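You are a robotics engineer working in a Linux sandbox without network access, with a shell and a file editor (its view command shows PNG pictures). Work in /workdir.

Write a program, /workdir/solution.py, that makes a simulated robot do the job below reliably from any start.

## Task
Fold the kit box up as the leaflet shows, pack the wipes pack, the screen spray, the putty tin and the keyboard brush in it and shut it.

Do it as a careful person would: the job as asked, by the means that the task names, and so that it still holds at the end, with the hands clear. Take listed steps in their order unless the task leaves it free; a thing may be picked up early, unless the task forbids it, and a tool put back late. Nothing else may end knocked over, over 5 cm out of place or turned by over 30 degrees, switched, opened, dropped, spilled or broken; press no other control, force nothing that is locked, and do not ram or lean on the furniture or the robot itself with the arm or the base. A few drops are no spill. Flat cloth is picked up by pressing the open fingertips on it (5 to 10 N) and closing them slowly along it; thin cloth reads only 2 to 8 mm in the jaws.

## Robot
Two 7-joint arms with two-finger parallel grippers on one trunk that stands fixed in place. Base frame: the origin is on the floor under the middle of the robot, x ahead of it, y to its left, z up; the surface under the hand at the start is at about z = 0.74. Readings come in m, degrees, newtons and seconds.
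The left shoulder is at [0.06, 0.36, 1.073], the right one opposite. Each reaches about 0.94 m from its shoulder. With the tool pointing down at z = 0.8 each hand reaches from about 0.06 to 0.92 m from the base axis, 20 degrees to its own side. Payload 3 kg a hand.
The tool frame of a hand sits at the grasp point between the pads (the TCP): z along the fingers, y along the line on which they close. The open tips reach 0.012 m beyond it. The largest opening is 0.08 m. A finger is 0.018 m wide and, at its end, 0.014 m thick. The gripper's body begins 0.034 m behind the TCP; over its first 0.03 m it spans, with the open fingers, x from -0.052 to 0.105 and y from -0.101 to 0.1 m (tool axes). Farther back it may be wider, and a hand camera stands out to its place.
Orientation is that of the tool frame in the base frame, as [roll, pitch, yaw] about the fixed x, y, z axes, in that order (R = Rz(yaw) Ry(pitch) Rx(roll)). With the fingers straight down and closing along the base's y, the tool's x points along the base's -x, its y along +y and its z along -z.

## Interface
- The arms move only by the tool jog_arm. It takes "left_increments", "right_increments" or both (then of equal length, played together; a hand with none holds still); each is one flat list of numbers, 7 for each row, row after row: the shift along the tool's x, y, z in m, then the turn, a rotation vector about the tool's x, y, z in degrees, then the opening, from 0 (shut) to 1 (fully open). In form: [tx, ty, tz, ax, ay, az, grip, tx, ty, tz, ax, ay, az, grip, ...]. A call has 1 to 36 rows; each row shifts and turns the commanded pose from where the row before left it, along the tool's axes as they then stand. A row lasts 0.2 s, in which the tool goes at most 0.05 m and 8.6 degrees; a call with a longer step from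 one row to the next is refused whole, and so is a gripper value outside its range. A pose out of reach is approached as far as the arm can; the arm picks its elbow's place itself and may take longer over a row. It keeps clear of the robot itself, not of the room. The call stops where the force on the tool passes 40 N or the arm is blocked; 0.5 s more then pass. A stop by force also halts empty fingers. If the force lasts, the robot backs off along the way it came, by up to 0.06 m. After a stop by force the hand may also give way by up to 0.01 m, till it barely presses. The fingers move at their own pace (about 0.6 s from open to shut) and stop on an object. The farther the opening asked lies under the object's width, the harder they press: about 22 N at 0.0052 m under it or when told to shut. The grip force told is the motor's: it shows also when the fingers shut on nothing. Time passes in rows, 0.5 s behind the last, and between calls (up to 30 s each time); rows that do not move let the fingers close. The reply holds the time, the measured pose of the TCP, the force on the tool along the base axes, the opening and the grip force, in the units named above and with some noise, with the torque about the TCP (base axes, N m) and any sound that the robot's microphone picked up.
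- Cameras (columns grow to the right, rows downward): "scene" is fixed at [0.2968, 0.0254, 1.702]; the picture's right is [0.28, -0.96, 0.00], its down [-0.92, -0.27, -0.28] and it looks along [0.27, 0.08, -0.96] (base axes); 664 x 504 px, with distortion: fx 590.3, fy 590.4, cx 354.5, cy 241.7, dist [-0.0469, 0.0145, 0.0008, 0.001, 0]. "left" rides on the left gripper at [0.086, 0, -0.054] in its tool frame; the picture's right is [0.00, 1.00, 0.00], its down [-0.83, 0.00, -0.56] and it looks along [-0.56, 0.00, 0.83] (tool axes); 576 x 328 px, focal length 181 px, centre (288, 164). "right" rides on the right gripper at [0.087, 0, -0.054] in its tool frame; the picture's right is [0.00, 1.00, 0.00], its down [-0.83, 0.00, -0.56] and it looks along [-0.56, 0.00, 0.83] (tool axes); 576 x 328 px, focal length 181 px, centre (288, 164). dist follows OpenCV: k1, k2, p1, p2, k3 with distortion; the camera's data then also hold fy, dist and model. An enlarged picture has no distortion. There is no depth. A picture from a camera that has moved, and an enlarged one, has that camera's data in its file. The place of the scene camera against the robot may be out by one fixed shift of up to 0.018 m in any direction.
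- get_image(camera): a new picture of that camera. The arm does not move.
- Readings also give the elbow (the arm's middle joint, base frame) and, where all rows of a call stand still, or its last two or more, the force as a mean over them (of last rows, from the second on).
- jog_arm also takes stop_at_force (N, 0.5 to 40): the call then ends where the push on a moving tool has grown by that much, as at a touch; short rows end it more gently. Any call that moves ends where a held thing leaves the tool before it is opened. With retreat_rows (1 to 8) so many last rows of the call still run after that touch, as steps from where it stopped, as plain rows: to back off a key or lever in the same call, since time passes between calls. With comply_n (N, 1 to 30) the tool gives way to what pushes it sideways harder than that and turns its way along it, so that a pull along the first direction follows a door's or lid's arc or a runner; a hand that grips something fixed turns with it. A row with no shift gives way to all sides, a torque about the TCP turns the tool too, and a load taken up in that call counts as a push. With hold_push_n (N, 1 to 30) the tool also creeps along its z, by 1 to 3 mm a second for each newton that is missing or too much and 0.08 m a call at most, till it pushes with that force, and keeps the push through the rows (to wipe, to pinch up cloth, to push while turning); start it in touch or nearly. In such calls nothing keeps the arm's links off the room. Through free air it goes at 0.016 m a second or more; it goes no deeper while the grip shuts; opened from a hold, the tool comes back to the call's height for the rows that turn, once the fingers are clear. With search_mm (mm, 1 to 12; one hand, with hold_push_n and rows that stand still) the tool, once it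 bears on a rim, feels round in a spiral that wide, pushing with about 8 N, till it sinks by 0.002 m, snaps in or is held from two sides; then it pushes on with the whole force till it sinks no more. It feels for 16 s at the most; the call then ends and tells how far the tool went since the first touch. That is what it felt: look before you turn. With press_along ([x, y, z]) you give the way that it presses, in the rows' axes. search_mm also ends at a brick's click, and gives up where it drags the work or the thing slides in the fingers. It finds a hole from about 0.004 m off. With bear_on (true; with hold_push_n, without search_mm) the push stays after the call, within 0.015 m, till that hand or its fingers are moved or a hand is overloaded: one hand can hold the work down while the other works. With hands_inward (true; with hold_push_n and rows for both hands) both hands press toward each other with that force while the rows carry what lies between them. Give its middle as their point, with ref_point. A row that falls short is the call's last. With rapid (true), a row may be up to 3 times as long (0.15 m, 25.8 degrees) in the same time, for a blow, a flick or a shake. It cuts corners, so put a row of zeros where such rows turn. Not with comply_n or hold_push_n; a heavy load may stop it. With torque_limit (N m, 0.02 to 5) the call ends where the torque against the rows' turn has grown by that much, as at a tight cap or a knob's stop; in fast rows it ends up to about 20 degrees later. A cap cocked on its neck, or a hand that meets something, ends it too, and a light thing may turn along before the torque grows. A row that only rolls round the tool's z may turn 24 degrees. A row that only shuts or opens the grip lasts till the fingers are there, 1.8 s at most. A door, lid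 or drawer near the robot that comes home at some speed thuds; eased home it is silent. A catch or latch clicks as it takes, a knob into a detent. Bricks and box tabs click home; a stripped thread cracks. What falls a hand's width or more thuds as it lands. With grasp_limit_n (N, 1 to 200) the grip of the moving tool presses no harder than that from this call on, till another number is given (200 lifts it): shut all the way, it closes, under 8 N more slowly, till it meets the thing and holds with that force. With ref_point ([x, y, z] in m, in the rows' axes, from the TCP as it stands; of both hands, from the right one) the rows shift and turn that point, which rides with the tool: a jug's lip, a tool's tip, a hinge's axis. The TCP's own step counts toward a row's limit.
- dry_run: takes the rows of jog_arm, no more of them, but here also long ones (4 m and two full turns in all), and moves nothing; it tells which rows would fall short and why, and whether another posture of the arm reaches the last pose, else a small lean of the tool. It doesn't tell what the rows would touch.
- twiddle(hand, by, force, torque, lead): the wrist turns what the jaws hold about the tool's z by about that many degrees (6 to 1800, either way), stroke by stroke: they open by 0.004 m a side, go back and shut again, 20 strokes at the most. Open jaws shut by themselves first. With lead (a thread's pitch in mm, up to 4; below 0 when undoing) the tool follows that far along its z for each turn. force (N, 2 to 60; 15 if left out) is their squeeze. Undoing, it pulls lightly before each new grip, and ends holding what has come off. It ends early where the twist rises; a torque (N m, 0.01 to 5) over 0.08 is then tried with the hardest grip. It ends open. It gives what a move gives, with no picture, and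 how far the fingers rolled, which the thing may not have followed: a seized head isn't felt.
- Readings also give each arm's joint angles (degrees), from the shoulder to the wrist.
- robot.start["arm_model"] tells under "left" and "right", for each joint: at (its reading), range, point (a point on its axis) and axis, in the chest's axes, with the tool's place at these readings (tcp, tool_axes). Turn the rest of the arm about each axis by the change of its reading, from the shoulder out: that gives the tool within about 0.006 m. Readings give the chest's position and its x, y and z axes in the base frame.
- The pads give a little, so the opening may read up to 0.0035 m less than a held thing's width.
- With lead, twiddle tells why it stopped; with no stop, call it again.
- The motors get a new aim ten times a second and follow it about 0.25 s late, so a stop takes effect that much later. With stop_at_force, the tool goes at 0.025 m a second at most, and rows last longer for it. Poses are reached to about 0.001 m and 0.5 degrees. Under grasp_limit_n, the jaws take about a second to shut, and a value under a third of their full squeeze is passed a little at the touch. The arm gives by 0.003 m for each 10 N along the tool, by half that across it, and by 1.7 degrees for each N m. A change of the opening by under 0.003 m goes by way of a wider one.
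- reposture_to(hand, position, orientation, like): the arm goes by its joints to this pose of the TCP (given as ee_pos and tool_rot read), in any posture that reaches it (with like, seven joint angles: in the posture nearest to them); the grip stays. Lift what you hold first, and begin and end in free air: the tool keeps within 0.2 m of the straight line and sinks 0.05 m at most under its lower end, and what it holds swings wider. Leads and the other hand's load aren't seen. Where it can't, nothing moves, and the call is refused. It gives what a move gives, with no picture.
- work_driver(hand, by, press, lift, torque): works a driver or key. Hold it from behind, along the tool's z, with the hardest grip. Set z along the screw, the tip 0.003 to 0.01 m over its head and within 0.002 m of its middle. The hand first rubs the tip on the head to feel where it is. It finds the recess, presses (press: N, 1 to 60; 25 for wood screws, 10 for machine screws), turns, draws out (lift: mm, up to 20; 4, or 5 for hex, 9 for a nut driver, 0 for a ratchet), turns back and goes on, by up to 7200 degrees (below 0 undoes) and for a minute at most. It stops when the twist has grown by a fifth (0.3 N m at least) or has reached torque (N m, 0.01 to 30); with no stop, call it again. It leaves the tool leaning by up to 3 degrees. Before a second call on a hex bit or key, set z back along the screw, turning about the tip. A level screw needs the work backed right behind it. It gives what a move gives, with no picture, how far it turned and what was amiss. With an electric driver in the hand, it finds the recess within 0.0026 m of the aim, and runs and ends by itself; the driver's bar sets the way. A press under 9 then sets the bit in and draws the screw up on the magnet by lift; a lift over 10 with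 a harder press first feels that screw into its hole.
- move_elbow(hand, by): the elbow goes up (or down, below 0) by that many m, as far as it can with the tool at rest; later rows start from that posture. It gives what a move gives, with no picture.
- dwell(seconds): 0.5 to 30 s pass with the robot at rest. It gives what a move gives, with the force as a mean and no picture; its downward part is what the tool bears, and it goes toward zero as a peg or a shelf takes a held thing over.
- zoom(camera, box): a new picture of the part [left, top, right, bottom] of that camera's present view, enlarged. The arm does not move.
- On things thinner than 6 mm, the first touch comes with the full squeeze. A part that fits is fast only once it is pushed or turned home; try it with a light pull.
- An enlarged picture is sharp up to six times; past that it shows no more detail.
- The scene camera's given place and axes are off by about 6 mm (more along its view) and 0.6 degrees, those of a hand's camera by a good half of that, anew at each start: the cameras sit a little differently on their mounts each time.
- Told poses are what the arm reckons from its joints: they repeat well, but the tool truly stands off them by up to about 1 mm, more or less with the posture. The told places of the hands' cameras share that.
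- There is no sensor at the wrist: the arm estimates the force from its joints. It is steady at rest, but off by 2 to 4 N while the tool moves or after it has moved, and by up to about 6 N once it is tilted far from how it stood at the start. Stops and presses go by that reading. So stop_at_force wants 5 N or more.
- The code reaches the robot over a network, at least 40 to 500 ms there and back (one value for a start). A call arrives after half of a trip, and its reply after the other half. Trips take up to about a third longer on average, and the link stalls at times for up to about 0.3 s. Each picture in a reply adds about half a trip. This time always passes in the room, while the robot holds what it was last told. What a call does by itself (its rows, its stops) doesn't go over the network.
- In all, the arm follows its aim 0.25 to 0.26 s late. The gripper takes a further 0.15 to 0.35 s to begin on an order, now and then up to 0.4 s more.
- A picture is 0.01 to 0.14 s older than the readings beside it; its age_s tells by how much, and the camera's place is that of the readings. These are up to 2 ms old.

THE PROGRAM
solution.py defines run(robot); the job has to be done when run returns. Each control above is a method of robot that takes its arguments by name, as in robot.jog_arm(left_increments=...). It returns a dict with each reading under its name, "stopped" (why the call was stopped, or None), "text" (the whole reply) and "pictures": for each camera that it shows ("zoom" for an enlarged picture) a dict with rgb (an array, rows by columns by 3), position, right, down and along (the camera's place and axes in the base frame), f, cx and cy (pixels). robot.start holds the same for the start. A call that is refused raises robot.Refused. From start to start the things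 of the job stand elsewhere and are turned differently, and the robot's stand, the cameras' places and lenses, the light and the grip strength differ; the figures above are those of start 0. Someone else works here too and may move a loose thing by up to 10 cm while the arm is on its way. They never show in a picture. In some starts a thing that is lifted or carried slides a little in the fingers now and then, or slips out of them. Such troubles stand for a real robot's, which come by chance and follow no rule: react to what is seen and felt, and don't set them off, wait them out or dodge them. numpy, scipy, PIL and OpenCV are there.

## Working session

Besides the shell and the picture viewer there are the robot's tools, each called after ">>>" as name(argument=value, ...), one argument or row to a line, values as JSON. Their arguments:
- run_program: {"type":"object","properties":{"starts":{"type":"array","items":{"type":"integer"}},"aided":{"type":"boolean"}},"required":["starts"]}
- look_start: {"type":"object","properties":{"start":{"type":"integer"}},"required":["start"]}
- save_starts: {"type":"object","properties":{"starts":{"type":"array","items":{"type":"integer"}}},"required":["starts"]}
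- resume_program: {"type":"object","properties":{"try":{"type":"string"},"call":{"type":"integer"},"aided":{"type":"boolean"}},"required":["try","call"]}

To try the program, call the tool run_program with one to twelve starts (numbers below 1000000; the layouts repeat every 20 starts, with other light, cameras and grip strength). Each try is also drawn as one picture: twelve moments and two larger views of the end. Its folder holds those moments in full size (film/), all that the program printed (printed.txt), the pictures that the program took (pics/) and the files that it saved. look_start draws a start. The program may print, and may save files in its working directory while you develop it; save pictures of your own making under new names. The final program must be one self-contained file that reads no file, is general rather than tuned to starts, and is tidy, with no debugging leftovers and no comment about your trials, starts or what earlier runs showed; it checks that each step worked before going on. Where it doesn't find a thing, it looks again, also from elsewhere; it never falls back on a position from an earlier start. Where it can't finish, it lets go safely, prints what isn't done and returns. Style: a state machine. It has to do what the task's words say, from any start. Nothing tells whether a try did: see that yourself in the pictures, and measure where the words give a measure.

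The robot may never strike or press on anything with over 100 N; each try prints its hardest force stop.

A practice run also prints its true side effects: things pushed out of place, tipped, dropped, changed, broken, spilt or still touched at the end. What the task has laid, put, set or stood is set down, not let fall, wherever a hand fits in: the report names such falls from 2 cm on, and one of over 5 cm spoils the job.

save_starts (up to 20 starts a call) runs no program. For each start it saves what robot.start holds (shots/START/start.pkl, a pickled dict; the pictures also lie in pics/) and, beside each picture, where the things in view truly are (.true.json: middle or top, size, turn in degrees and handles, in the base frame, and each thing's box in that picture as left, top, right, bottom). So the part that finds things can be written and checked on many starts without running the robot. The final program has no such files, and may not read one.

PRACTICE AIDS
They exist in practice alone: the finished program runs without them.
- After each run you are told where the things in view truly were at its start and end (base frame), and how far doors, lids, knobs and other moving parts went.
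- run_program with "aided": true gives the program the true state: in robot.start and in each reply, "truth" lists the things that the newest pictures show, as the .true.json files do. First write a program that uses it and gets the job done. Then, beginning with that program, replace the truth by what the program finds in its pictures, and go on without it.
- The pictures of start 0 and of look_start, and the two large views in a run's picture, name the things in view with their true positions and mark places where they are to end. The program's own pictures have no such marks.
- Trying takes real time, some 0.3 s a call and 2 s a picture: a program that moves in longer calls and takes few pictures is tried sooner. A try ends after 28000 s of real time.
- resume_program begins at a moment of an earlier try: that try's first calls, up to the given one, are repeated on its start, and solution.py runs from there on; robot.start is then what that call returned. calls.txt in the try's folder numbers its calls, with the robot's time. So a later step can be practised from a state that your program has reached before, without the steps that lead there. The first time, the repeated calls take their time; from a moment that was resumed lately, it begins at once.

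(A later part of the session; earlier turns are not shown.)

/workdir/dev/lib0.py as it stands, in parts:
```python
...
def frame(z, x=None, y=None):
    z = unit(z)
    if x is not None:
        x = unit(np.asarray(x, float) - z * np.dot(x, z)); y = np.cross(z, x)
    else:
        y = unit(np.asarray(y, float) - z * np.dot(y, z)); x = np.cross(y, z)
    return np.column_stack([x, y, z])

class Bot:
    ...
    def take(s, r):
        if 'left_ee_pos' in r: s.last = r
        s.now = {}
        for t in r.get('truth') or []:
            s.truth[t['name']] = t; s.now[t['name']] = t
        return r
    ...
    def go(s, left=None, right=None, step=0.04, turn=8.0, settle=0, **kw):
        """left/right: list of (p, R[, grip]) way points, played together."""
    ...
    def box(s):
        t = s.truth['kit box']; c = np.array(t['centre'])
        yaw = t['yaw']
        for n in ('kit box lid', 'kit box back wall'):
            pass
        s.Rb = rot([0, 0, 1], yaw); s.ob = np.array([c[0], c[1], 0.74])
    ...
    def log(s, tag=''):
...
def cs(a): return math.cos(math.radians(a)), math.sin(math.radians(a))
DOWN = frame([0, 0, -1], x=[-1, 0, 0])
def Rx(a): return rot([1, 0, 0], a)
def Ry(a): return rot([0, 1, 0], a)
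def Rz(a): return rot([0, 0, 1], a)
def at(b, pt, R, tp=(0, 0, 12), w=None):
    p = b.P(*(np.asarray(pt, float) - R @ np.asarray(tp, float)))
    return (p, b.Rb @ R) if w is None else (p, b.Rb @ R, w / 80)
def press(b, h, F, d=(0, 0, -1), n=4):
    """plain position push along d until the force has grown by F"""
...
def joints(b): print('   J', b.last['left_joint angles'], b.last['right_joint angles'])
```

>>> run_program(
  starts=[1],
  aided=true,
)

```text
start 1: the program ran to its end; ended at 70 s after 26 calls; force stops 0; side effects: none; picture: runs/019_start1/film.png
truly, at the start (base frame, m): kit box middle [0.563, 0.041, 0.741], turned -6.0 degrees; wipes pack middle [0.794, 0.116, 0.75], turned 81.0 degrees; kit box inside top [0.563, 0.043, 0.743], turned -6.0 degrees; screen spray middle [0.781, 0.29, 0.75], turned 24.0 degrees; putty tin middle [0.743, -0.104, 0.75], turned -140.0 degrees; keyboard brush middle [0.803, -0.006, 0.749], turned -148.0 degrees; kit box inner wall middle [0.546, -0.122, 0.741], turned to 0.0 degrees (shut 90.0, open 0.0); kit box wall top middle [0.549, -0.095, 0.741], turned to -0.0 degrees (shut 90.0, open 0.0); kit box front wall middle [0.552, -0.067, 0.741], turned to -0.0 degrees (shut 90.0, open 0.0); kit box left front ear middle [0.449, -0.057, 0.741], turned to -0.0 degrees (shut 90.0, open 0.0); kit box lid middle [0.586, 0.252, 0.741], turned to 0.0 degrees (shut 90.0, open 0.0); kit box lid flap middle [0.596, 0.351, 0.741], turned to 0.0 degrees (shut 90.0, open 0.0); kit box right front ear middle [0.655, -0.079, 0.741], turned to -0.0 degrees (shut 90.0, open 0.0); kit box right lid wing middle [0.679, 0.246, 0.741], turned to 0.0 degrees (shut 90.0, open 0.0); kit box left lid wing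 middle [0.493, 0.265, 0.741], turned to 0.0 degrees (shut 90.0, open 0.0); kit box back wall middle [0.575, 0.149, 0.741], turned to -0.0 degrees (shut 90.0, open 0.0)
truly, at the end (base frame, m): kit box middle [0.55, 0.045, 0.741], turned -6.0 degrees; wipes pack middle [0.794, 0.116, 0.75], turned 81.0 degrees; kit box inside top [0.55, 0.047, 0.743], turned -6.0 degrees; screen spray middle [0.781, 0.29, 0.75], turned 24.0 degrees; putty tin middle [0.743, -0.104, 0.75], turned -140.0 degrees; keyboard brush middle [0.803, -0.006, 0.749], turned -148.0 degrees; kit box left side middle [0.448, 0.057, 0.75], turned to 19.9 degrees (shut 90.0, open 0.0); kit box right side middle [0.651, 0.034, 0.75], turned to 20.0 degrees (shut 90.0, open 0.0); kit box left back ear middle [0.461, 0.164, 0.75], turned to 0.6 degrees (shut 90.0, open 0.0); kit box right back ear middle [0.663, 0.141, 0.75], turned to 0.1 degrees (shut 90.0, open 0.0); kit box left front ear middle [0.436, -0.053, 0.75], turned to 0.5 degrees (shut 90.0, open 0.0); kit box back wall middle [0.562, 0.153, 0.742], turned to 0.2 degrees (shut 90.0, open 0.0); kit box right front ear middle [0.639, -0.075, 0.75], turned to -0.1 degrees (shut 90.0, open 0.0); kit box front wall middle [0.537, -0.063, 0.742], turned to 0.2 degrees (shut 90.0, open 0.0); kit box wall top middle [0.534, -0.091, 0.742], turned to -0.0 degrees (shut 90.0, open 0.0); kit box left lid wing middle [0.481, 0.27, 0.742], turned to 1.4 degrees (shut 90.0, open 0.0)
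truly, parts that move: kit box inner wall turns from 90 (shut) to 0 (open) degrees: 0 at the start, 0 to 0 on the way, 0 at the end; kit box wall top turns from 90 (shut) to 0 (open) degrees: -0 at the start, -0 to -0 on the way, -0 at the end; kit box front wall turns from 90 (shut) to 0 (open) degrees: -0 at the start, -0 to 2.3 on the way, 0.2 at the end; kit box left front ear turns from 90 (shut) to 0 (open) degrees: -0 at the start, -0 to 0.5 on the way, 0.5 at the end; kit box lid turns from 90 (shut) to 0 (open) degrees: 0 at the start, 0 to 0 on the way, 0 at the end; kit box lid flap turns from 90 (shut) to 0 (open) degrees: 0 at the start, 0 to 0 on the way, 0 at the end; kit box right front ear turns from 90 (shut) to 0 (open) degrees: -0 at the start, -0.1 to 0.2 on the way, -0.1 at the end; kit box right lid wing turns from 90 (shut) to 0 (open) degrees: 0 at the start, 0 to 4.5 on the way, 1.3 at the end
a50 t=21 | L [-62.9  14.4 167.2] F[-10.8  -1.7   4.7] w60 | R [102.9  14.4  17.1] F[ 6.  -0.3 12.1] w80 | bw=16 fw=1 ls=14 rlw=4 rs=45 box[28.2 -0.1 58. ] yaw-6 tilt46
a30 t=24 | L [-108.7   14.9  112.6] F[-9.  -1.2  4.7] w60 | R [102.6  14.5  17. ] F[ 4.9  0.  12.3] w80 | bw=8 fw=2 ls=5 rbe=0 rlw=4 rs=28 box[13.   0.4 38. ] yaw-6 tilt28
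off t=28 | L [-105.3   15.2  111.2] F[-0.8 -0.9  0.3] w60 | R [117.5  13.9  68. ] F[ 1.1 -0.8 -0.3] w80 | fw=1 ls=1 rbe=0 rlw=1 rs=15 box[5.  0.5 1. ] yaw-7 tilt0
free t=30 | L [-159.3   15.4   72. ] F[ 1.  -1.7  1. ] w60 | R [117.5  13.9  68. ] F[ 0.5 -0.1  0.4] w80 | fw=1 ls=1 rbe=0 rlw=1 rs=15 box[5.  0.5 1. ] yaw-7 tilt0
10s t=41 | L [-159.1   15.5   72. ] F[ 0.3 -1.5  0.9] w60 | R [117.5  13.9  68. ] F[ 0.6 -0.2  0.8] w80 | fw=1 ls=1 rbe=0 rlw=1 rs=15 box[5.  0.5 1. ] yaw-7 tilt0
down t=48 | L [-98.6  14.9  15.1] F[-5.5  3.4 19.8] w80 | R [143.   14.2  14.8] F[ 0.2 -0.2  0.2] w60 | fw=1 rbe=0 rs=15 box[0. 0. 1.] yaw-7 tilt0
push t=50 | L [-98.5  14.8  15.1] F[-5.6  3.2 19.7] w80 | R [135.   14.2  17.2] F[ 7.8 -0.4  1.8] w60 | fw=1 rbe=0 rs=18 box[0. 0. 1.] yaw-7 tilt0
a20 t=53 | L [-98.5  14.8  15.1] F[-5.2  3.4 19.2] w80 | R [115.6  14.4  81.8] F[ 0.6 -1.1 -0.5] w60 | bw=5 fw=1 llw=1 ls=16 rbe=0 rs=34 box[-3.  -0.4 23. ] yaw-7 tilt16
a45 t=55 | L [-98.5  14.7  15.2] F[-6.   2.7 19.5] w80 | R [ 63.3  14.  150.6] F[ 4.1 -2.4  1.8] w60 | bw=13 fw=2 llw=3 ls=39 rbe=0 rs=40 box[-17.1  -0.1  52. ] yaw-7 tilt39
   J [25.5, 30.2, 7.7, 133.3, -13.5, 17.0, 37.9] [28.7, 43.5, 7.1, 79.8, 1.7, 64.4, 40.2]
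5s t=60 | L [-98.4  14.7  15.2] F[-5.4  2.3 19.2] w80 | R [ 63.   14.4 150.5] F[ 3.6 -1.9  1.9] w60 | bw=13 fw=2 llw=3 ls=39 rbe=0 rs=40 box[-17.1  -0.1  52. ] yaw-7 tilt39
a25 t=63 | L [-98.2  14.6  15.1] F[-5.4  1.8 18.2] w80 | R [106.   15.   98.3] F[2.4 1.9 3.6] w60 | bw=6 fw=2 lbe=1 llw=3 ls=22 rbe=0 rs=33 box[-5.  -0.6 31. ] yaw-7 tilt22
off t=67 | L [-118.4   14.5   68.4] F[ 1.   0.  -1.3] w80 | R [105.2  14.3  96.4] F[-0.9 -0.2  1.2] w60 | lbe=1 lfe=0 llw=1 ls=20 rs=20 box[-19.2   0.7   1. ] yaw-6 tilt0
free t=70 | L [-118.3   15.    68. ] F[-0.1 -0.3  0.1] w80 | R [158.5  14.2  69.9] F[-0.2 -0.5 -0.2] w60 | lbe=1 lfe=0 llw=1 ls=20 rs=20 box[-19.2   0.7   1. ] yaw-6 tilt0
```

```bash
cd /workdir; cat > dev/e7.py <<'EOF'
def run(robot):
    b = Bot(robot); b.box()
    Y = 0; beta = 10
    def toe(sg, x, z): return at(b, (sg * x, Y, z), Ry(sg * beta) @ DOWN, (sg * 8.6, 0, 12), 60)
    def xz(th):
        c, s = cs(th)
        ex, ez = 78.8 + 49.5 * c + 1.5 * s, 1.5 + 49.5 * s - 1.5 * c
        z = ez - 15
        if th < 90 - beta: return ex - 15 * math.tan(math.radians(beta)), z
        z = 34
        return 78.8 + 1.5 / s + (z - 1.5) * c / s, z
    def sq(ths, pre, **kw):
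        b.go(left=[toe(-1, xz(t)[0] - pre, xz(t)[1]) for t in ths], right=[toe(1, xz(t)[0] - pre, xz(t)[1]) for t in ths], settle=2, **kw)
    b.go(left=[toe(-1, 140, 60), toe(-1, 135, 3)], right=[toe(1, 140, 60), toe(1, 135, 3)], settle=2); b.log('ready')
    sq([20], 4, step=0.003); b.log('20')
    sq([25, 30, 35, 40], 4, step=0.005); b.log('40')
    sq([45, 50, 55, 60], 4, step=0.005); b.log('60')
    sq([70, 80, 90], 4, step=0.005); b.log('90'); joints(b)
    sq([70, 50], -3, step=0.01); b.log('rel')
    sq([60, 70, 80, 90, 100, 110], 4, step=0.01); b.log('110')
    sq([90, 70, 60], -3, step=0.01); b.log('rel')
    sq([60, 70, 80, 90, 100, 110], 4, step=0.01); b.log('110')
    for i in range(3): b.take(robot.dwell(seconds=5 * 2 ** i)); b.log('hold')
    sq([90, 70, 60], -3, step=0.01); b.log('rel')
    for i in range(2): b.take(robot.dwell(seconds=15)); b.log('wait')
EOF
cat dev/lib0.py dev/e7.py > solution.py
```

```text
(no output)
```

>>> resume_program(
  try="019_start1",
  call=26,
  aided=true,
)

```text
start 1: the program ran to its end; ended at 162 s after 15 calls; force stops 1, the hardest at 40 N; side effects: none; picture: runs/020_start1/film.png
truly, at the start (base frame, m): kit box middle [0.563, 0.041, 0.741], turned -6.0 degrees; wipes pack middle [0.794, 0.116, 0.75], turned 81.0 degrees; kit box inside top [0.563, 0.043, 0.743], turned -6.0 degrees; screen spray middle [0.781, 0.29, 0.75], turned 24.0 degrees; putty tin middle [0.743, -0.104, 0.75], turned -140.0 degrees; keyboard brush middle [0.803, -0.006, 0.749], turned -148.0 degrees; kit box inner wall middle [0.546, -0.122, 0.741], turned to 0.0 degrees (shut 90.0, open 0.0); kit box wall top middle [0.549, -0.095, 0.741], turned to -0.0 degrees (shut 90.0, open 0.0); kit box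 front wall middle [0.552, -0.067, 0.741], turned to -0.0 degrees (shut 90.0, open 0.0); kit box left front ear middle [0.449, -0.057, 0.741], turned to -0.0 degrees (shut 90.0, open 0.0); kit box lid middle [0.586, 0.252, 0.741], turned to 0.0 degrees (shut 90.0, open 0.0); kit box lid flap middle [0.596, 0.351, 0.741], turned to 0.0 degrees (shut 90.0, open 0.0); kit box right front ear middle [0.655, -0.079, 0.741], turned to -0.0 degrees (shut 90.0, open 0.0); kit box right lid wing middle [0.679, 0.246, 0.741], turned to 0.0 degrees (shut 90.0, open 0.0); kit box left lid wing middle [0.493, 0.265, 0.741], turned to 0.0 degrees (shut 90.0, open 0.0); kit box back wall middle [0.575, 0.149, 0.741], turned to -0.0 degrees (shut 90.0, open 0.0)
truly, at the end (base frame, m): kit box middle [0.564, 0.045, 0.741], turned -6.0 degrees; wipes pack middle [0.794, 0.116, 0.75], turned 81.0 degrees; kit box inside top [0.564, 0.047, 0.743], turned -6.0 degrees; screen spray middle [0.781, 0.29, 0.75], turned 24.0 degrees; putty tin middle [0.743, -0.104, 0.75], turned -140.0 degrees; keyboard brush middle [0.803, -0.006, 0.749], turned -148.0 degrees; kit box right side middle [0.647, 0.036, 0.766], turned to 80.5 degrees (shut 90.0, open 0.0); kit box left side middle [0.468, 0.056, 0.759], turned to 44.8 degrees (shut 90.0, open 0.0); kit box right front ear middle [0.635, -0.073, 0.766], turned to -1.1 degrees (shut 90.0, open 0.0); kit box right back ear middle [0.659, 0.144, 0.766], turned to -1.2 degrees (shut 90.0, open 0.0); kit box left front ear middle [0.457, -0.054, 0.759], turned to 0.5 degrees (shut 90.0, open 0.0); kit box left back ear middle [0.48, 0.163, 0.759], turned to 0.6 degrees (shut 90.0, open 0.0); kit box front wall middle [0.552, -0.063, 0.742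], turned to 0.2 degrees (shut 90.0, open 0.0); kit box back wall middle [0.576, 0.153, 0.742], turned to 0.4 degrees (shut 90.0, open 0.0); kit box wall top middle [0.549, -0.091, 0.742], turned to -0.0 degrees (shut 90.0, open 0.0); kit box inner wall middle [0.547, -0.118, 0.742], turned to -0.0 degrees (shut 90.0, open 0.0)
truly, parts that move: kit box inner wall turns from 90 (shut) to 0 (open) degrees: 0 at the start, 0 to 0 on the way, -0 at the end; kit box wall top turns from 90 (shut) to 0 (open) degrees: -0 at the start, -0 to -0 on the way, -0 at the end; kit box front wall turns from 90 (shut) to 0 (open) degrees: -0 at the start, -0 to 2.3 on the way, 0.2 at the end; kit box left front ear turns from 90 (shut) to 0 (open) degrees: -0 at the start, -0 to 0.5 on the way, 0.5 at the end; kit box lid turns from 90 (shut) to 0 (open) degrees: 0 at the start, 0 to 0 on the way, 0 at the end; kit box lid flap turns from 90 (shut) to 0 (open) degrees: 0 at the start, 0 to 0 on the way, 0 at the end; kit box right front ear turns from 90 (shut) to 0 (open) degrees: -0 at the start, -1.1 to 0.2 on the way, -1.1 at the end; kit box right lid wing turns from 90 (shut) to 0 (open) degrees: 0 at the start, 0 to 4.5 on the way, 1.3 at the end
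s are from after the stop); the commanded pose is now the measured one']
20 t=74 | L [-136.9   -0.    13.6] F[-1.  -2.3 -1.9] w60 | R [138.1   0.4  13.8] F[-0.5  0.2  1.1] w60 | lbe=1 lfe=0 ls=20 rs=20 box[0. 0. 1.] yaw-6 tilt0
40 t=77 | L [-124.9   -0.9   28.2] F[-10.9  -1.5   2.8] w60 | R [126.3  -1.3  30.8] F[9.8 0.7 2.6] w60 | lbe=1 lfe=0 ls=38 rs=42 box[ 2.1 -0.8  1. ] yaw-6 tilt0
60 t=79 | L [-110.1   -1.2   39.2] F[-7.2 -1.1  2.5] w60 | R [112.   -1.5  41.2] F[5.8 1.1 2.9] w60 | lbe=1 lfe=0 ls=60 rs=65 box[ 2.1 -0.8  1. ] yaw-6 tilt0
90 t=81 | L [-88.9  -0.6  43.4] F[-5.8 -0.8  0.4] w60 | R [89.5 -1.2 44.6] F[5.7 1.1 0.6] w60 | lbe=1 lfe=0 ls=83 rs=104 box[ 6.1 -0.4  5. ] yaw-6 tilt0
   J [35.6, 25.1, -1.1, 138.5, -28.0, 8.8, 55.9] [31.2, 52.7, 2.3, 79.8, 5.1, 55.2, 35.8]
rel t=83 | L [-122.5    0.2   33.7] F[ 0.3 -1.1  0.8] w60 | R [123.   -0.6  33.5] F[ 0.4 -0.7  1. ] w60 | lbe=1 lfe=0 ls=42 rs=52 box[4.  0.4 1. ] yaw-6 tilt0
110 t=86 | L [-79.1   0.   42.9] F[-6.  -2.  -1.3] w60 | R [76.5  0.1 45.3] F[ 4.3 -0.2  1.6] w60 | lbe=1 lfe=0 ls=79 rbe=-1 rfe=-1 rs=135 box[16.   0.7  5. ] yaw-6 tilt3
rel t=88 | L [-118.4   -0.5   38.7] F[ 1.8 -0.7  0.6] w60 | R [116.   -0.4  38.5] F[-0.7 -1.1  0.8] w60 | lbe=1 lfe=0 ls=43 rbe=-1 rfe=-1 rs=70 box[9.9 1.  1. ] yaw-6 tilt0
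110 t=91 | L [-78.9  -0.1  43.3] F[-5.2 -2.  -0.5] w60 | R [76.  -0.4 45.4] F[2.5 0.4 0.8] w60 | lbe=1 lfe=0 ls=80 rbe=-1 rfe=-1 rs=135 box[17.9  1.9  2. ] yaw-6 tilt0
hold t=97 | L [-78.9  -0.1  43.3] F[-5.1 -2.  -0.5] w60 | R [76.  -0.4 45.4] F[2.2 0.3 1.1] w60 | lbe=1 lfe=0 ls=80 rbe=-1 rfe=-1 rs=135 box[17.9  1.9  2. ] yaw-6 tilt0
hold t=108 | L [-78.9  -0.1  43.3] F[-5.3 -1.9 -0.2] w60 | R [76.  -0.4 45.4] F[2.2 0.3 1.2] w60 | lbe=1 lfe=0 ls=80 rbe=-1 rfe=-1 rs=135 box[17.9  1.9  2. ] yaw-6 tilt0
hold t=128 | L [-78.9  -0.1  43.3] F[-5.4 -1.8 -0.2] w60 | R [76.  -0.4 45.4] F[2.4 0.5 1.1] w60 | lbe=1 lfe=0 ls=80 rbe=-1 rfe=-1 rs=135 box[17.9  1.9  2. ] yaw-6 tilt0
rel t=131 | L [-118.2   -0.6   38.6] F[ 2.1 -0.6  0.9] w60 | R [116.2  -0.5  38.5] F[-1.1  0.1  0.7] w60 | lbe=1 lfe=0 ls=45 rbe=-1 rfe=-1 rs=80 box[13.9  1.5  1. ] yaw-6 tilt0
wait t=146 | L [-118.1   -0.4   38.6] F[ 1.6 -0.7  0.9] w60 | R [116.2  -0.4  38.6] F[-0.3 -0.4  0.8] w60 | lbe=1 lfe=0 ls=45 rbe=-1 rfe=-1 rs=80 box[13.9  1.5  1. ] yaw-6 tilt0
wait t=162 | L [-118.1   -0.4   38.6] F[ 1.7 -0.7  0.9] w60 | R [116.2  -0.5  38.6] F[0.1 0.1 1. ] w60 | lbe=1 lfe=0 ls=45 rbe=-1 rfe=-1 rs=80 box[13.9  1.5  1. ] yaw-6 tilt0
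```

```bash
cd /workdir; tail -16 runs/020_start1/calls.txt | cut -c1-100; head -3 runs/020_start1/printed.txt | cut -c1-250; cat > dev/e8.py <<'EOF'
def run(robot):
    b = Bot(robot); b.box()
    L0, R0 = b.cmd['left'], b.cmd['right']
    dx = b.Rb @ np.array([0.001, 0, 0]); dz = np.array([0, 0, 0.001])
    def rel(tag):
        b.go(right=(R0[0] + 45 * dx - 5 * dz, None), step=0.008, settle=2); b.log(tag)
    def fold(k=2):
        b.go(left=(L0[0] + 2 * dx, None), right=(R0[0] - k * dx, None), step=0.008, settle=2); b.log('fold')
    b.log('start'); fold(); rel('rel')
    for i in range(2): fold(); rel('rel')
    fold()
    for i in range(4): robot.dwell(seconds=30)
    rel('120s'); fold(10)
    for i in range(8): robot.dwell(seconds=30)
    rel('240s')
    for i in range(3): b.take(robot.dwell(seconds=30))
    b.log('90 s later')
EOF
cat dev/lib0.py dev/e8.py > solution.py
```

```text
26 70.3 s jog_arm
27 72.3 s jog_arm
28 74.1 s jog_arm
29 76.6 s jog_arm
30 78.7 s jog_arm
31 81.1 s jog_arm
32 83.4 s jog_arm
33 86.1 s jog_arm
34 88.3 s jog_arm
35 90.8 s jog_arm
36 96.6 s dwell
37 107.5 s dwell
38 128.3 s dwell
39 130.6 s jog_arm
40 146.4 s dwell
41 162.3 s dwell
ready t=72 | L [-145.2   -0.2   13.5] F[-2.1 -0.6  2.5] w60 | R [147.1   0.4  13.7] F[-0.6  0.6 -0.5] w60 | lbe=1 lfe=0 ls=20 rs=20 box[0. 0. 1.] yaw-6 tilt0
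   ! ['stopped in row 5 (left hand): the force on the tool passed its limit at 40 N (the readings are from after the stop); the commanded pose is now the measured one']
20 t=74 | L [-136.9   -0.    13.6] F[-1.  -2.3 -1.9] w60 | R [138.1   0.4  13.8] F[-0.5  0.2  1.1] w60 | lbe=1 lfe=0 ls=20 rs=20 box[0. 0. 1.] yaw-6 tilt0
```

>>> resume_program(
  try="020_start1",
  call=35,
  aided=true,
)

```text
start 1: the program ran to its end; ended at 579 s after 25 calls; force stops 1, the hardest at 40 N; side effects: kit box right side is still touched; kit box left side is still touched; picture: runs/021_start1/film.png
truly, at the start (base frame, m): kit box middle [0.563, 0.041, 0.741], turned -6.0 degrees; wipes pack middle [0.794, 0.116, 0.75], turned 81.0 degrees; kit box inside top [0.563, 0.043, 0.743], turned -6.0 degrees; screen spray middle [0.781, 0.29, 0.75], turned 24.0 degrees; putty tin middle [0.743, -0.104, 0.75], turned -140.0 degrees; keyboard brush middle [0.803, -0.006, 0.749], turned -148.0 degrees; kit box inner wall middle [0.546, -0.122, 0.741], turned to 0.0 degrees (shut 90.0, open 0.0); kit box wall top middle [0.549, -0.095, 0.741], turned to -0.0 degrees (shut 90.0, open 0.0); kit box front wall middle [0.552, -0.067, 0.741], turned to -0.0 degrees (shut 90.0, open 0.0); kit box left front ear middle [0.449, -0.057, 0.741], turned to -0.0 degrees (shut 90.0, open 0.0); kit box lid middle [0.586, 0.252, 0.741], turned to 0.0 degrees (shut 90.0, open 0.0); kit box lid flap middle [0.596, 0.351, 0.741], turned to 0.0 degrees (shut 90.0, open 0.0); kit box right front ear middle [0.655, -0.079, 0.741], turned to -0.0 degrees (shut 90.0, open 0.0); kit box right lid wing middle [0.679, 0.246, 0.741], turned to 0.0 degrees (shut 90.0, open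 0.0); kit box left lid wing middle [0.493, 0.265, 0.741], turned to 0.0 degrees (shut 90.0, open 0.0); kit box back wall middle [0.575, 0.149, 0.741], turned to -0.0 degrees (shut 90.0, open 0.0)
truly, at the end (base frame, m): kit box middle [0.58, 0.045, 0.742], turned -6.0 degrees; wipes pack middle [0.794, 0.116, 0.75], turned 81.0 degrees; kit box inside top [0.58, 0.047, 0.744], turned -6.0 degrees; screen spray middle [0.781, 0.29, 0.75], turned 24.0 degrees; putty tin middle [0.743, -0.104, 0.75], turned -140.0 degrees; keyboard brush middle [0.803, -0.006, 0.749], turned -148.0 degrees; kit box right side middle [0.658, 0.037, 0.766], turned to 90.7 degrees (shut 90.0, open 0.0); kit box left side middle [0.493, 0.055, 0.766], turned to 68.9 degrees (shut 90.0, open 0.0); kit box right front ear middle [0.647, -0.072, 0.766], turned to -1.1 degrees (shut 90.0, open 0.0); kit box left front ear middle [0.481, -0.055, 0.766], turned to 0.3 degrees (shut 90.0, open 0.0); kit box right back ear middle [0.67, 0.145, 0.766], turned to -1.2 degrees (shut 90.0, open 0.0); kit box left back ear middle [0.504, 0.162, 0.766], turned to 0.4 degrees (shut 90.0, open 0.0); kit box front wall middle [0.568, -0.063, 0.742], turned to 0.1 degrees (shut 90.0, open 0.0); kit box back wall middle [0.591, 0.154, 0.742], turned to 0.4 degrees (shut 90.0, open 0.0); kit box wall top middle [0.565, -0.091, 0.742], turned to -0.1 degrees (shut 90.0, open 0.0); kit box inner wall middle [0.563, -0.118, 0.742], turned to -0.0 degrees (shut 90.0, open 0.0)
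truly, parts that move: kit box inner wall turns from 90 (shut) to 0 (open) degrees: 0 at the start, 0 to 0 on the way, -0 at the end; kit box wall top turns from 90 (shut) to 0 (open) degrees: -0 at the start, -0.1 to -0 on the way, -0.1 at the end; kit box front wall turns from 90 (shut) to 0 (open) degrees: -0 at the start, -0 to 0.3 on the way, 0.1 at the end; kit box left front ear turns from 90 (shut) to 0 (open) degrees: -0 at the start, -0 to 0.5 on the way, 0.3 at the end; kit box lid turns from 90 (shut) to 0 (open) degrees: 0 at the start, 0 to 0 on the way, 0 at the end; kit box lid flap turns from 90 (shut) to 0 (open) degrees: 0 at the start, 0 to 0 on the way, 0 at the end; kit box right front ear turns from 90 (shut) to 0 (open) degrees: -0 at the start, -4 to -0 on the way, -1.1 at the end; kit box right lid wing turns from 90 (shut) to 0 (open) degrees: 0 at the start, 0 to 0 on the way, 0 at the end
start t=91 | L [-96.9  -1.8  43.2] F[-5.2 -2.  -0.5] w60 | R [58.  -2.  45.4] F[2.5 0.4 0.8] w60 | lbe=1 lfe=0 ls=80 rbe=-1 rfe=-1 rs=135 box[0. 0. 2.] yaw-6 tilt0
fold t=92 | L [-95.3  -1.9  43.6] F[-4.9 -1.4 -1.1] w60 | R [56.7 -1.5 45.7] F[3.  0.  2.7] w60 | lbe=1 lfe=0 ls=81 rbe=-2 rfe=-2 rs=137 box[1.  0.1 2. ] yaw-6 tilt0
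rel t=95 | L [-94.   -1.9  44.1] F[-2.4 -1.2  0.3] w60 | R [103.   -2.8  38.5] F[0.4 1.  0.2] w60 | lbe=1 lfe=0 ls=62 rbe=-1 rfe=-1 rs=101 box[16.   0.7  4. ] yaw-6 tilt1
fold t=98 | L [-95.2  -2.   43.5] F[-4.1  0.1 -0.4] w60 | R [55.9 -2.  45.6] F[ 3.8 -0.1  1.7] w60 | lbe=1 lfe=0 ls=84 rbe=-2 rfe=-2 rs=136 box[-2.1  0.8  4. ] yaw-6 tilt1
rel t=100 | L [-93.9  -1.8  44. ] F[-1.3 -1.2 -0.1] w60 | R [102.6  -2.7  38.9] F[ 0.7 -0.  -0.3] w60 | lbe=1 lfe=0 ls=63 rbe=-1 rfe=-1 rs=99 box[14.9  1.6  4. ] yaw-6 tilt2
fold t=102 | L [-95.1  -2.   43.3] F[-4.1 -0.4 -0.5] w60 | R [56.4 -2.1 45.2] F[ 5.6 -0.5  1.6] w60 | lbe=1 lfe=0 ls=84 rbe=-2 rfe=-2 rs=136 box[-2.1  0.8  4. ] yaw-6 tilt2
rel t=105 | L [-93.9  -1.8  44. ] F[-0.7 -1.1  0.7] w60 | R [102.8  -2.4  39.4] F[-0.1 -0.8  0.7] w60 | lbe=1 lfe=0 ls=63 rbe=-1 rfe=-1 rs=98 box[14.9  1.6  4. ] yaw-6 tilt2
fold t=107 | L [-95.2  -2.   43.5] F[-3.8 -1.4  0.7] w60 | R [56.6 -2.1 45.9] F[ 5.8 -0.3  1.5] w60 | lbe=1 lfe=0 ls=83 rbe=-2 rfe=-2 rs=136 box[-1.1  0.9  4. ] yaw-6 tilt2
120s t=233 | L [-94.1  -1.7  44. ] F[-0.9 -0.5  0.8] w60 | R [102.4  -3.   39. ] F[-0.  -0.5  0.1] w60 | lbe=0 lfe=0 ls=62 rbe=-1 rfe=-1 rs=101 box[15.9  1.7  4. ] yaw-6 tilt2
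fold t=236 | L [-95.3  -2.   43.7] F[-4.  -1.5  0.2] w60 | R [48.3 -2.5 45.6] F[ 5.2 -0.6  2.2] w60 | lbe=0 lfe=0 ls=96 rbe=-3 rfe=-3 rs=137 box[-7.2  1.3  1. ] yaw-6 tilt0
240s t=486 | L [-94.1  -2.   44.1] F[-1.  -0.4 -1.1] w60 | R [102.7  -2.5  38.5] F[-0.4 -0.  -0.2] w60 | ls=69 rbe=-1 rfe=-1 rs=91 box[11.9  1.3  2. ] yaw-6 tilt1
90 s later t=578 | L [-94.1  -2.   44.1] F[-0.9 -1.2 -0.7] w60 | R [102.7  -2.5  38.7] F[-0.1  0.2  0.5] w60 | ls=69 rbe=-1 rfe=-1 rs=91 box[11.9  1.3  2. ] yaw-6 tilt1
```

```bash
cd /workdir; cat > dev/e9.py <<'EOF'
def run(robot):
    b = Bot(robot); b.box()
    Y = 0
    def toe(sg, x, z, beta=10): return at(b, (sg * x, Y, z), Ry(sg * beta) @ DOWN, (sg * 8.6, 0, 12), 60)
    def xz(th, zmax):
        c, s = cs(th)
        ex, ez = 78.8 + 49.5 * c + 1.5 * s, 1.5 + 49.5 * s - 1.5 * c
        if th <= 80:
            z = max(4.5, min(ez - 13, zmax)); return ex - (ez - z) * math.tan(math.radians(10)), z
        return 78.8 + 36 * c + 1.5 * s, 1.5 + 36 * s - 1.5 * c
    def way(sg, ths, pre, zmax=50): return [toe(sg, xz(t, zmax)[0] - pre, xz(t, zmax)[1], 10 + max(0, t - 90) / 4) for t in ths]
    b.go(left=[toe(-1, 140, 60), toe(-1, 132, 4.5)], right=[toe(1, 140, 60), toe(1, 132, 4.5)], settle=1)
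    b.go(left=way(-1, [20, 30, 40, 50, 60, 70, 80], 4, 22), right=way(1, [20, 30, 40, 50, 60, 70, 80], 4), step=0.005); b.log('80')
    b.go(right=way(1, [95, 110, 125, 138], 4), step=0.008, settle=1); b.log('135')
    b.go(right=way(1, [120, 100, 80, 55], -3), left=way(-1, [70, 60, 45, 30], -3, 22), step=0.012, settle=1); b.log('rel')
    b.go(left=way(-1, [40, 50, 60, 70, 80], 4), right=way(1, [60, 70, 80], 4, 15), step=0.008); b.log('80')
    b.go(left=way(-1, [95, 110, 125, 138], 4), step=0.008, settle=1); b.log('135')
    b.take(robot.dwell(seconds=6))
    b.go(left=way(-1, [120, 100, 80, 55], -3), right=way(1, [80, 70, 60, 55], -3, 15), step=0.012, settle=1); b.log('rel')
    b.box()
    TR = Rx(15) @ Rz(90) @ DOWN
    b.go(left=[at(b, (-130, 30, 130), DOWN, w=80), at(b, (0, 100, 100), DOWN), at(b, (0, 100, 6), DOWN)], right=[at(b, (130, -50, 130), DOWN, w=0), at(b, (120, -170, 100), TR)], settle=1)
    press(b, 'left', 15); b.log('held'); b.box()
    for sg, name in ((1, 'right'), (-1, 'left')):
        ths = b.truth[f'kit box {name} side']['now']
        def ear(ph, extra=0, z=25):
            c, s = cs(ph); off = 17 * abs(c) + 8.6 * abs(s) + 1.5 + extra
            return at(b, (sg * (78.8 + 30 * cs(ths)[0] - 36 * s + off * c), -80.7 - 36 * c - off * s, z), TR)
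        b.go(right=[ear(-10, 12, 90), ear(-10, 12)], settle=1)
        b.go(right=[ear(p) for p in (0, 20, 40, 60, 80)], step=0.015, settle=1); b.log('e80')
        b.go(right=[ear(p) for p in (100, 120, 140)], step=0.015, settle=1); b.log('e140'); joints(b)
        b.go(right=[ear(p) for p in (120, 100, 80, 60, 45)] + [ear(45, 10, 90)], step=0.02, settle=1); b.log('rel')
    robot.get_image(camera='right'); robot.get_image(camera='left')
EOF
cat dev/lib0.py dev/e9.py > solution.py
```

```text
(no output)
```

>>> resume_program(
  try="019_start1",
  call=26,
  aided=true,
)

```text
start 1: the program ran to its end; ended at 128 s after 22 calls; force stops 1, the hardest at 40 N; side effects: kit box is still touched; kit box lid is still touched; picture: runs/022_start1/film.png
truly, at the start (base frame, m): kit box middle [0.563, 0.041, 0.741], turned -6.0 degrees; wipes pack middle [0.794, 0.116, 0.75], turned 81.0 degrees; kit box inside top [0.563, 0.043, 0.743], turned -6.0 degrees; screen spray middle [0.781, 0.29, 0.75], turned 24.0 degrees; putty tin middle [0.743, -0.104, 0.75], turned -140.0 degrees; keyboard brush middle [0.803, -0.006, 0.749], turned -148.0 degrees; kit box inner wall middle [0.546, -0.122, 0.741], turned to 0.0 degrees (shut 90.0, open 0.0); kit box wall top middle [0.549, -0.095, 0.741], turned to -0.0 degrees (shut 90.0, open 0.0); kit box front wall middle [0.552, -0.067, 0.741], turned to -0.0 degrees (shut 90.0, open 0.0); kit box left front ear middle [0.449, -0.057, 0.741], turned to -0.0 degrees (shut 90.0, open 0.0); kit box lid middle [0.586, 0.252, 0.741], turned to 0.0 degrees (shut 90.0, open 0.0); kit box lid flap middle [0.596, 0.351, 0.741], turned to 0.0 degrees (shut 90.0, open 0.0); kit box right front ear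 middle [0.655, -0.079, 0.741], turned to -0.0 degrees (shut 90.0, open 0.0); kit box right lid wing middle [0.679, 0.246, 0.741], turned to 0.0 degrees (shut 90.0, open 0.0); kit box left lid wing middle [0.493, 0.265, 0.741], turned to 0.0 degrees (shut 90.0, open 0.0); kit box back wall middle [0.575, 0.149, 0.741], turned to -0.0 degrees (shut 90.0, open 0.0)
truly, at the end (base frame, m): kit box middle [0.644, 0.027, 0.741], turned -8.0 degrees; wipes pack middle [0.794, 0.116, 0.75], turned 81.0 degrees; kit box inside top [0.645, 0.028, 0.743], turned -8.0 degrees; screen spray middle [0.807, 0.293, 0.75], turned 13.0 degrees; putty tin middle [0.735, -0.106, 0.75], turned -130.0 degrees; keyboard brush middle [0.803, -0.006, 0.749], turned -148.0 degrees; kit box back wall middle [0.659, 0.134, 0.741], turned to 0.0 degrees (shut 90.0, open 0.0); kit box left back ear middle [0.559, 0.148, 0.751], turned to 0.5 degrees (shut 90.0, open 0.0); kit box left front ear middle [0.529, -0.068, 0.751], turned to 0.1 degrees (shut 90.0, open 0.0); kit box lid middle [0.673, 0.237, 0.741], turned to -0.0 degrees (shut 90.0, open 0.0); kit box right back ear middle [0.749, 0.12, 0.764], turned to -16.7 degrees (shut 90.0, open 0.0); kit box left lid wing middle [0.581, 0.253, 0.742], turned to 1.3 degrees (shut 90.0, open 0.0); kit box wall top middle [0.626, -0.109, 0.742], turned to 1.3 degrees (shut 90.0, open 0.0); kit box inner wall middle [0.622, -0.136, 0.742], turned to 0.0 degrees (shut 90.0, open 0.0); kit box front wall middle [0.63, -0.081, 0.742], turned to -0.0 degrees (shut 90.0, open 0.0); kit box left side middle [0.544, 0.041, 0.751], turned to 21.9 degrees (shut 90.0, open 0.0)
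truly, parts that move: kit box inner wall turns from 90 (shut) to 0 (open) degrees: 0 at the start, -0.1 to 0 on the way, 0 at the end; kit box wall top turns from 90 (shut) to 0 (open) degrees: -0 at the start, -0.1 to 1.3 on the way, 1.3 at the end; kit box front wall turns from 90 (shut) to 0 (open) degrees: -0 at the start, -0 to 0.9 on the way, -0 at the end; kit box left front ear turns from 90 (shut) to 0 (open) degrees: -0 at the start, -0 to 0.5 on the way, 0.1 at the end; kit box lid turns from 90 (shut) to 0 (open) degrees: 0 at the start, -0.6 to 0 on the way, -0 at the end; kit box lid flap turns from 90 (shut) to 0 (open) degrees: 0 at the start, 0 to 0 on the way, 0 at the end; kit box right front ear turns from 90 (shut) to 0 (open) degrees: -0 at the start, -37.6 to 139.7 on the way, 72.7 at the end; kit box right lid wing turns from 90 (shut) to 0 (open) degrees: 0 at the start, 0 to 1.2 on the way, 1.2 at the end
 0.3  2. ] yaw-6 tilt0
135 t=79 | L [-91.8  -0.3  33.3] F[-7.3 -0.5  2.3] w60 | R [70.2  0.6 45.3] F[11.6  1.3 13.3] w60 | lbe=1 lfe=0 ls=44 rbe=-12 rfe=-12 rs=143 box[32.1  0.4  1. ] yaw-6 tilt0
rel t=82 | L [-133.5   -0.6   22.5] F[ 1.3 -1.3  2.2] w60 | R [120.8   2.1  46.3] F[-4.1 -0.8 13.9] w60 | bw=0 lbe=1 lfe=0 ls=22 rbe=-8 rfe=-8 rs=141 box[83.3  1.7  1. ] yaw-5 tilt0
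   ! ['stopped in row 5 (right hand): the force on the tool passed its limit at 40 N (the readings are from after the stop); the commanded pose is now the measured one']
80 t=83 | L [-119.4    0.2   31.8] F[-0.2 -1.8  0.6] w60 | R [112.8   3.6  45.3] F[ 2.5 -0.1  4.8] w60 | bw=0 fw=0 lbe=1 ls=22 rbe=-15 rfe=-14 rs=142 box[76.1  3.   1. ] yaw-6 tilt0
135 t=87 | L [-62.1  -0.1  34.5] F[-1.2 -1.1  0.2] w60 | R [112.7   3.6  45.4] F[ 1.4 -0.4  5.8] w60 | bw=0 fw=0 lbe=1 ls=22 rbe=-14 rfe=-14 rs=142 box[76.1  3.   1. ] yaw-6 tilt0
rel t=97 | L [-120.    -0.    38.7] F[ 0.4  0.5 -0.4] w60 | R [116.2   4.2  38.3] F[-11.5  -0.2  29.6] w60 | bw=1 fw=1 lbe=1 ls=22 rbe=-38 rfe=-38 rs=152 box[85.1  3.9  1. ] yaw-6 tilt0
held t=107 | L [ 0.2 98.7 15.2] F[-3.  -0.6 14.3] w80 | R [ 119.5 -174.1  108.4] F[ 0.8 -0.   1.6] w0 | lbe=0 llw=1 ls=22 rbe=-17 rfe=-14 rlw=1 rs=89 box[ 14.5 -13.6   1. ] yaw-6 tilt0
e80 t=112 | L [-14.2 114.3  15. ] F[-3.8  2.4 14. ] w80 | R [  45.7 -103.8   32.6] F[ 0.1 -1.1 -0.8] w0 | lbe=0 llw=1 rbe=-17 rfe=74 rs=92 wt=1 box[-5.2  1.5  1. ] yaw-8 tilt0
e140 t=114 | L [-13.9 114.   15. ] F[-4.2  2.7 12.9] w80 | R [ 39.7 -70.2  33.2] F[ 0.1 -1.5 -1.3] w0 | lbe=0 llw=1 rbe=-17 rfe=140 rs=86 wt=1 box[-4.2  1.6  1. ] yaw-8 tilt0
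   J [11.4, 42.7, 9.0, 107.4, -12.1, 30.6, 22.4] [4.9, 50.1, 22.0, 96.9, -6.1, 29.0, -60.4]
rel t=116 | L [-13.7 113.7  15.2] F[-3.6  2.4 13.1] w80 | R [  74.5 -131.3   98.4] F[ 0.  -1.  -1.5] w0 | lbe=0 llw=1 ls=22 rbe=-17 rfe=73 wt=1 box[-4.2  1.6  1. ] yaw-8 tilt0
e80 t=122 | L [-13.5 113.6  15.2] F[-3.5  2.1 12.8] w80 | R [ -73.9 -103.5   33.6] F[-0.3 -0.1 -0.4] w0 | lbe=0 ls=22 rbe=-17 rfe=73 wt=1 box[-4.2  1.6  1. ] yaw-8 tilt0
e140 t=124 | L [-13.5 113.5  15.2] F[-3.2  2.1 12.3] w80 | R [-68.9 -70.2  33.7] F[ 1.3 -0.4  0.1] w0 | lbe=0 ls=22 rbe=-17 rfe=73 wt=1 box[-4.2  1.6  1. ] yaw-8 tilt0
   J [11.5, 42.7, 8.9, 107.4, -12.1, 30.5, 22.5] [7.4, 39.1, 22.3, 119.3, -2.8, 16.1, -57.3]
rel t=126 | L [-13.4 113.5  15.2] F[-2.8  2.1 12.6] w80 | R [-102.5 -131.2   98.7] F[ 0.6  0.1 -0.3] w0 | lbe=0 llw=1 ls=22 rbe=-17 wt=1 box[-4.2  1.6  1. ] yaw-8 tilt0
```

```bash
cd /workdir; python3 - <<'EOF'
s=open('dev/e9.py').read()
a=s.index("    def toe(sg"); e=s.index("    b.box()\n    TR")
s=s[:a]+'''    def toe(sg, x, z, beta=10): return at(b, (sg * x, Y, z), Ry(sg * beta) @ frame([0, 0, -1], x=[sg, 0, 0]), (-8.6, 0, 12), 70)
    def xz(th):
        c, s = cs(th)
        ex, ez = 78.8 + 49.5 * c + 1.5 * s, 1.5 + 49.5 * s - 1.5 * c
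        if th <= 80:
            z = max(4.5, min(ez - 13, 32)); return ex - (ez - z) * math.tan(math.radians(10)), z
        return 78.8 + 1.5 / s + 30.5 * c / s, 32
    def way(sg, ths, pre): return [toe(sg, xz(t)[0] - pre, xz(t)[1], 10 + max(0, t - 90) / 4) for t in ths]
    def sq(ths, pre, **kw): b.go(left=way(-1, ths, pre), right=way(1, ths, pre), **kw)
    b.go(right=[at(b, (150, 0, 120), Rz(-90 * k) @ DOWN) for k in (0, -1, -2)], turn=20, rapid=True)
    b.go(left=[toe(-1, 140, 60), toe(-1, 132, 4.5)], right=[toe(1, 140, 60), toe(1, 132, 4.5)], settle=1)
    sq([20, 30, 40, 50, 60, 70, 80], 4, step=0.005); b.log('80')
    sq([95, 110], 3, step=0.005); b.log('110')
    sq([125], 3, step=0.005); b.log('125')
    sq([135], 2, step=0.005); b.log('135'); joints(b)
    b.take(robot.dwell(seconds=4))
    sq([120, 100, 80, 55], -3, step=0.01, settle=1); b.log('rel')
'''+s[e:]
s=s.replace("right=[at(b, (130, -50, 130), DOWN, w=0),","right=[at(b, (130, -50, 130), Rz(180) @ DOWN, w=0),")
open('dev/e9.py','w').write(s)
EOF
cat dev/lib0.py dev/e9.py > solution.py
```

```text
(no output)
```

>>> resume_program(
  try="019_start1",
  call=26,
  aided=true,
)

```text
start 1: the program ran to its end; ended at 123 s after 23 calls; force stops 0; side effects: kit box is still touched; kit box lid is still touched; picture: runs/023_start1/film.png
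truly, at the start (base frame, m): kit box middle [0.563, 0.041, 0.741], turned -6.0 degrees; wipes pack middle [0.794, 0.116, 0.75], turned 81.0 degrees; kit box inside top [0.563, 0.043, 0.743], turned -6.0 degrees; screen spray middle [0.781, 0.29, 0.75], turned 24.0 degrees; putty tin middle [0.743, -0.104, 0.75], turned -140.0 degrees; keyboard brush middle [0.803, -0.006, 0.749], turned -148.0 degrees; kit box inner wall middle [0.546, -0.122, 0.741], turned to 0.0 degrees (shut 90.0, open 0.0); kit box wall top middle [0.549, -0.095, 0.741], turned to -0.0 degrees (shut 90.0, open 0.0); kit box front wall middle [0.552, -0.067, 0.741], turned to -0.0 degrees (shut 90.0, open 0.0); kit box left front ear middle [0.449, -0.057, 0.741], turned to -0.0 degrees (shut 90.0, open 0.0); kit box lid middle [0.586, 0.252, 0.741], turned to 0.0 degrees (shut 90.0, open 0.0); kit box lid flap middle [0.596, 0.351, 0.741], turned to 0.0 degrees (shut 90.0, open 0.0); kit box right front ear middle [0.655, -0.079, 0.741], turned to -0.0 degrees (shut 90.0, open 0.0); kit box right lid wing middle [0.679, 0.246, 0.741], turned to 0.0 degrees (shut 90.0, open 0.0); kit box left lid wing middle [0.493, 0.265, 0.741], turned to 0.0 degrees (shut 90.0, open 0.0); kit box back wall middle [0.575, 0.149, 0.741], turned to -0.0 degrees (shut 90.0, open 0.0)
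truly, at the end (base frame, m): kit box middle [0.555, 0.045, 0.741], turned -6.0 degrees; wipes pack middle [0.794, 0.116, 0.75], turned 81.0 degrees; kit box inside top [0.556, 0.046, 0.743], turned -6.0 degrees; screen spray middle [0.781, 0.29, 0.75], turned 24.0 degrees; putty tin middle [0.743, -0.104, 0.75], turned -140.0 degrees; keyboard brush middle [0.803, -0.006, 0.749], turned -148.0 degrees; kit box back wall middle [0.567, 0.153, 0.741], turned to -0.0 degrees (shut 90.0, open 0.0); kit box left front ear middle [0.485, -0.039, 0.774], turned to 70.4 degrees (shut 90.0, open 0.0); kit box right back ear middle [0.652, 0.143, 0.765], turned to -1.0 degrees (shut 90.0, open 0.0); kit box left back ear middle [0.48, 0.162, 0.765], turned to 0.3 degrees (shut 90.0, open 0.0); kit box lid middle [0.578, 0.256, 0.741], turned to 0.0 degrees (shut 90.0, open 0.0); kit box wall top middle [0.541, -0.091, 0.742], turned to 0.8 degrees (shut 90.0, open 0.0); kit box right side middle [0.64, 0.036, 0.765], turned to 75.1 degrees (shut 90.0, open 0.0); kit box front wall middle [0.544, -0.063, 0.742], turned to -0.0 degrees (shut 90.0, open 0.0); kit box left side middle [0.468, 0.054, 0.765], turned to 70.1 degrees (shut 90.0, open 0.0); kit box inner wall middle [0.538, -0.118, 0.742], turned to 0.0 degrees (shut 90.0, open 0.0)
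truly, parts that move: kit box inner wall turns from 90 (shut) to 0 (open) degrees: 0 at the start, 0 to 0 on the way, 0 at the end; kit box wall top turns from 90 (shut) to 0 (open) degrees: -0 at the start, -0 to 0.8 on the way, 0.8 at the end; kit box front wall turns from 90 (shut) to 0 (open) degrees: -0 at the start, -0 to 0.2 on the way, -0 at the end; kit box left front ear turns from 90 (shut) to 0 (open) degrees: -0 at the start, -0 to 136.9 on the way, 70.4 at the end; kit box lid turns from 90 (shut) to 0 (open) degrees: 0 at the start, -0.5 to 0 on the way, 0 at the end; kit box lid flap turns from 90 (shut) to 0 (open) degrees: 0 at the start, 0 to 0 on the way, 0 at the end; kit box right front ear turns from 90 (shut) to 0 (open) degrees: -0 at the start, -4.3 to 140.1 on the way, 74.7 at the end; kit box right lid wing turns from 90 (shut) to 0 (open) degrees: 0 at the start, 0 to 1.2 on the way, 1.2 at the end
80 t=79 | L [-93.6  -1.   42.5] F[-6.8 -0.5  0.9] w70 | R [96.2 -0.3 44. ] F[ 6.2 -0.2  0.4] w70 | lbe=1 lfe=0 ls=81 rs=85 box[ 3.1 -0.7  2. ] yaw-6 tilt0
110 t=81 | L [-78.9  -0.9  41.6] F[-5.2 -0.6  1.5] w70 | R [81.1 -0.5 43.6] F[ 3.9 -0.5  1.2] w70 | lbe=1 lfe=0 ls=105 rs=116 box[ 5.1 -0.5  1. ] yaw-6 tilt0
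125 t=82 | L [-68.9  -0.4  41.9] F[-4.9 -0.7  0.3] w70 | R [71.4  0.2 42.8] F[ 2.6 -0.5  2. ] w70 | lbe=1 lfe=0 ls=116 rs=133 box[ 9.1 -0.1  1. ] yaw-6 tilt0
135 t=84 | L [-61.   -0.6  40.9] F[-5.7 -1.5  1.1] w70 | R [64.6 -0.1 43.2] F[ 2.6 -2.3  5.6] w70 | ls=129 rbe=-2 rfe=-2 rs=137 box[7.  0.7 1. ] yaw-6 tilt0
   J [61.1, 31.7, -28.1, 137.0, -38.0, -4.8, 71.2] [9.6, 61.7, 33.3, 73.4, -17.4, 68.9, -133.4]
rel t=91 | L [-118.9   -0.6   39.1] F[ 1.5 -1.1 -0.8] w70 | R [120.3   0.9  38.7] F[-2.  -0.3  0.3] w70 | ls=75 rbe=-1 rfe=-1 rs=80 box[4.  0.4 1. ] yaw-6 tilt0
held t=102 | L [ 0.4 98.8 15. ] F[-5.2  2.4 16. ] w80 | R [ 121.2 -172.1  112.7] F[-0.1 -0.3  0.1] w0 | llw=1 ls=75 rbe=-1 rfe=-1 rlw=1 rs=80 box[1.  0.1 1. ] yaw-6 tilt0
e80 t=107 | L [-0.2 98.6 15. ] F[-3.8  1.3 16.4] w80 | R [  51.7 -102.6   38. ] F[ 0.6 -1.1  0.4] w0 | ls=75 rbe=-1 rfe=77 rs=91 wt=1 box[-1.  -0.1  1. ] yaw-6 tilt0
e140 t=109 | L [-0.2 98.5 15. ] F[-3.9  1.1 17.1] w80 | R [ 46.9 -68.7  37.5] F[-1.9 -0.4  1. ] w0 | ls=75 rbe=-1 rfe=140 rs=80 wt=1 box[0. 0. 1.] yaw-6 tilt0
   J [14.1, 34.3, 7.8, 124.5, -12.2, 21.6, 25.5] [11.0, 40.5, 19.3, 114.0, 0.7, 19.6, -59.4]
rel t=112 | L [-0.1 98.5 15. ] F[-3.7  0.9 16.5] w80 | R [  81.  -129.8  102.3] F[ 0.3 -0.9 -1.5] w0 | ls=75 rbe=-1 rfe=75 rs=75 wt=1 box[0. 0. 1.] yaw-6 tilt0
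e80 t=118 | L [ 0.6 98.5 14.9] F[-3.2  1.1 14.5] w80 | R [ -51.8 -102.5   38.4] F[ 0.2 -2.1  0.1] w0 | lfe=78 ls=89 rbe=-1 rfe=75 wt=1 box[0. 0. 1.] yaw-6 tilt0
e140 t=119 | L [ 0.6 98.5 14.9] F[-3.4  0.8 14.5] w80 | R [-47.1 -68.7  38.3] F[ 0.3 -1.2  1.2] w0 | lfe=137 ls=78 rbe=-1 rfe=75 wt=1 box[0. 0. 1.] yaw-6 tilt0
   J [14.2, 34.4, 7.7, 124.5, -12.1, 21.5, 25.8] [15.1, 32.8, 20.3, 129.9, 5.0, 10.0, -57.1]
rel t=122 | L [ 0.6 98.5 14.9] F[-3.2  1.2 14.7] w80 | R [ -80.9 -129.9  103.1] F[0.2 0.7 0.7] w0 | lfe=70 ls=70 rbe=-1 rs=75 wt=1 box[0. 0. 1.] yaw-6 tilt0
```

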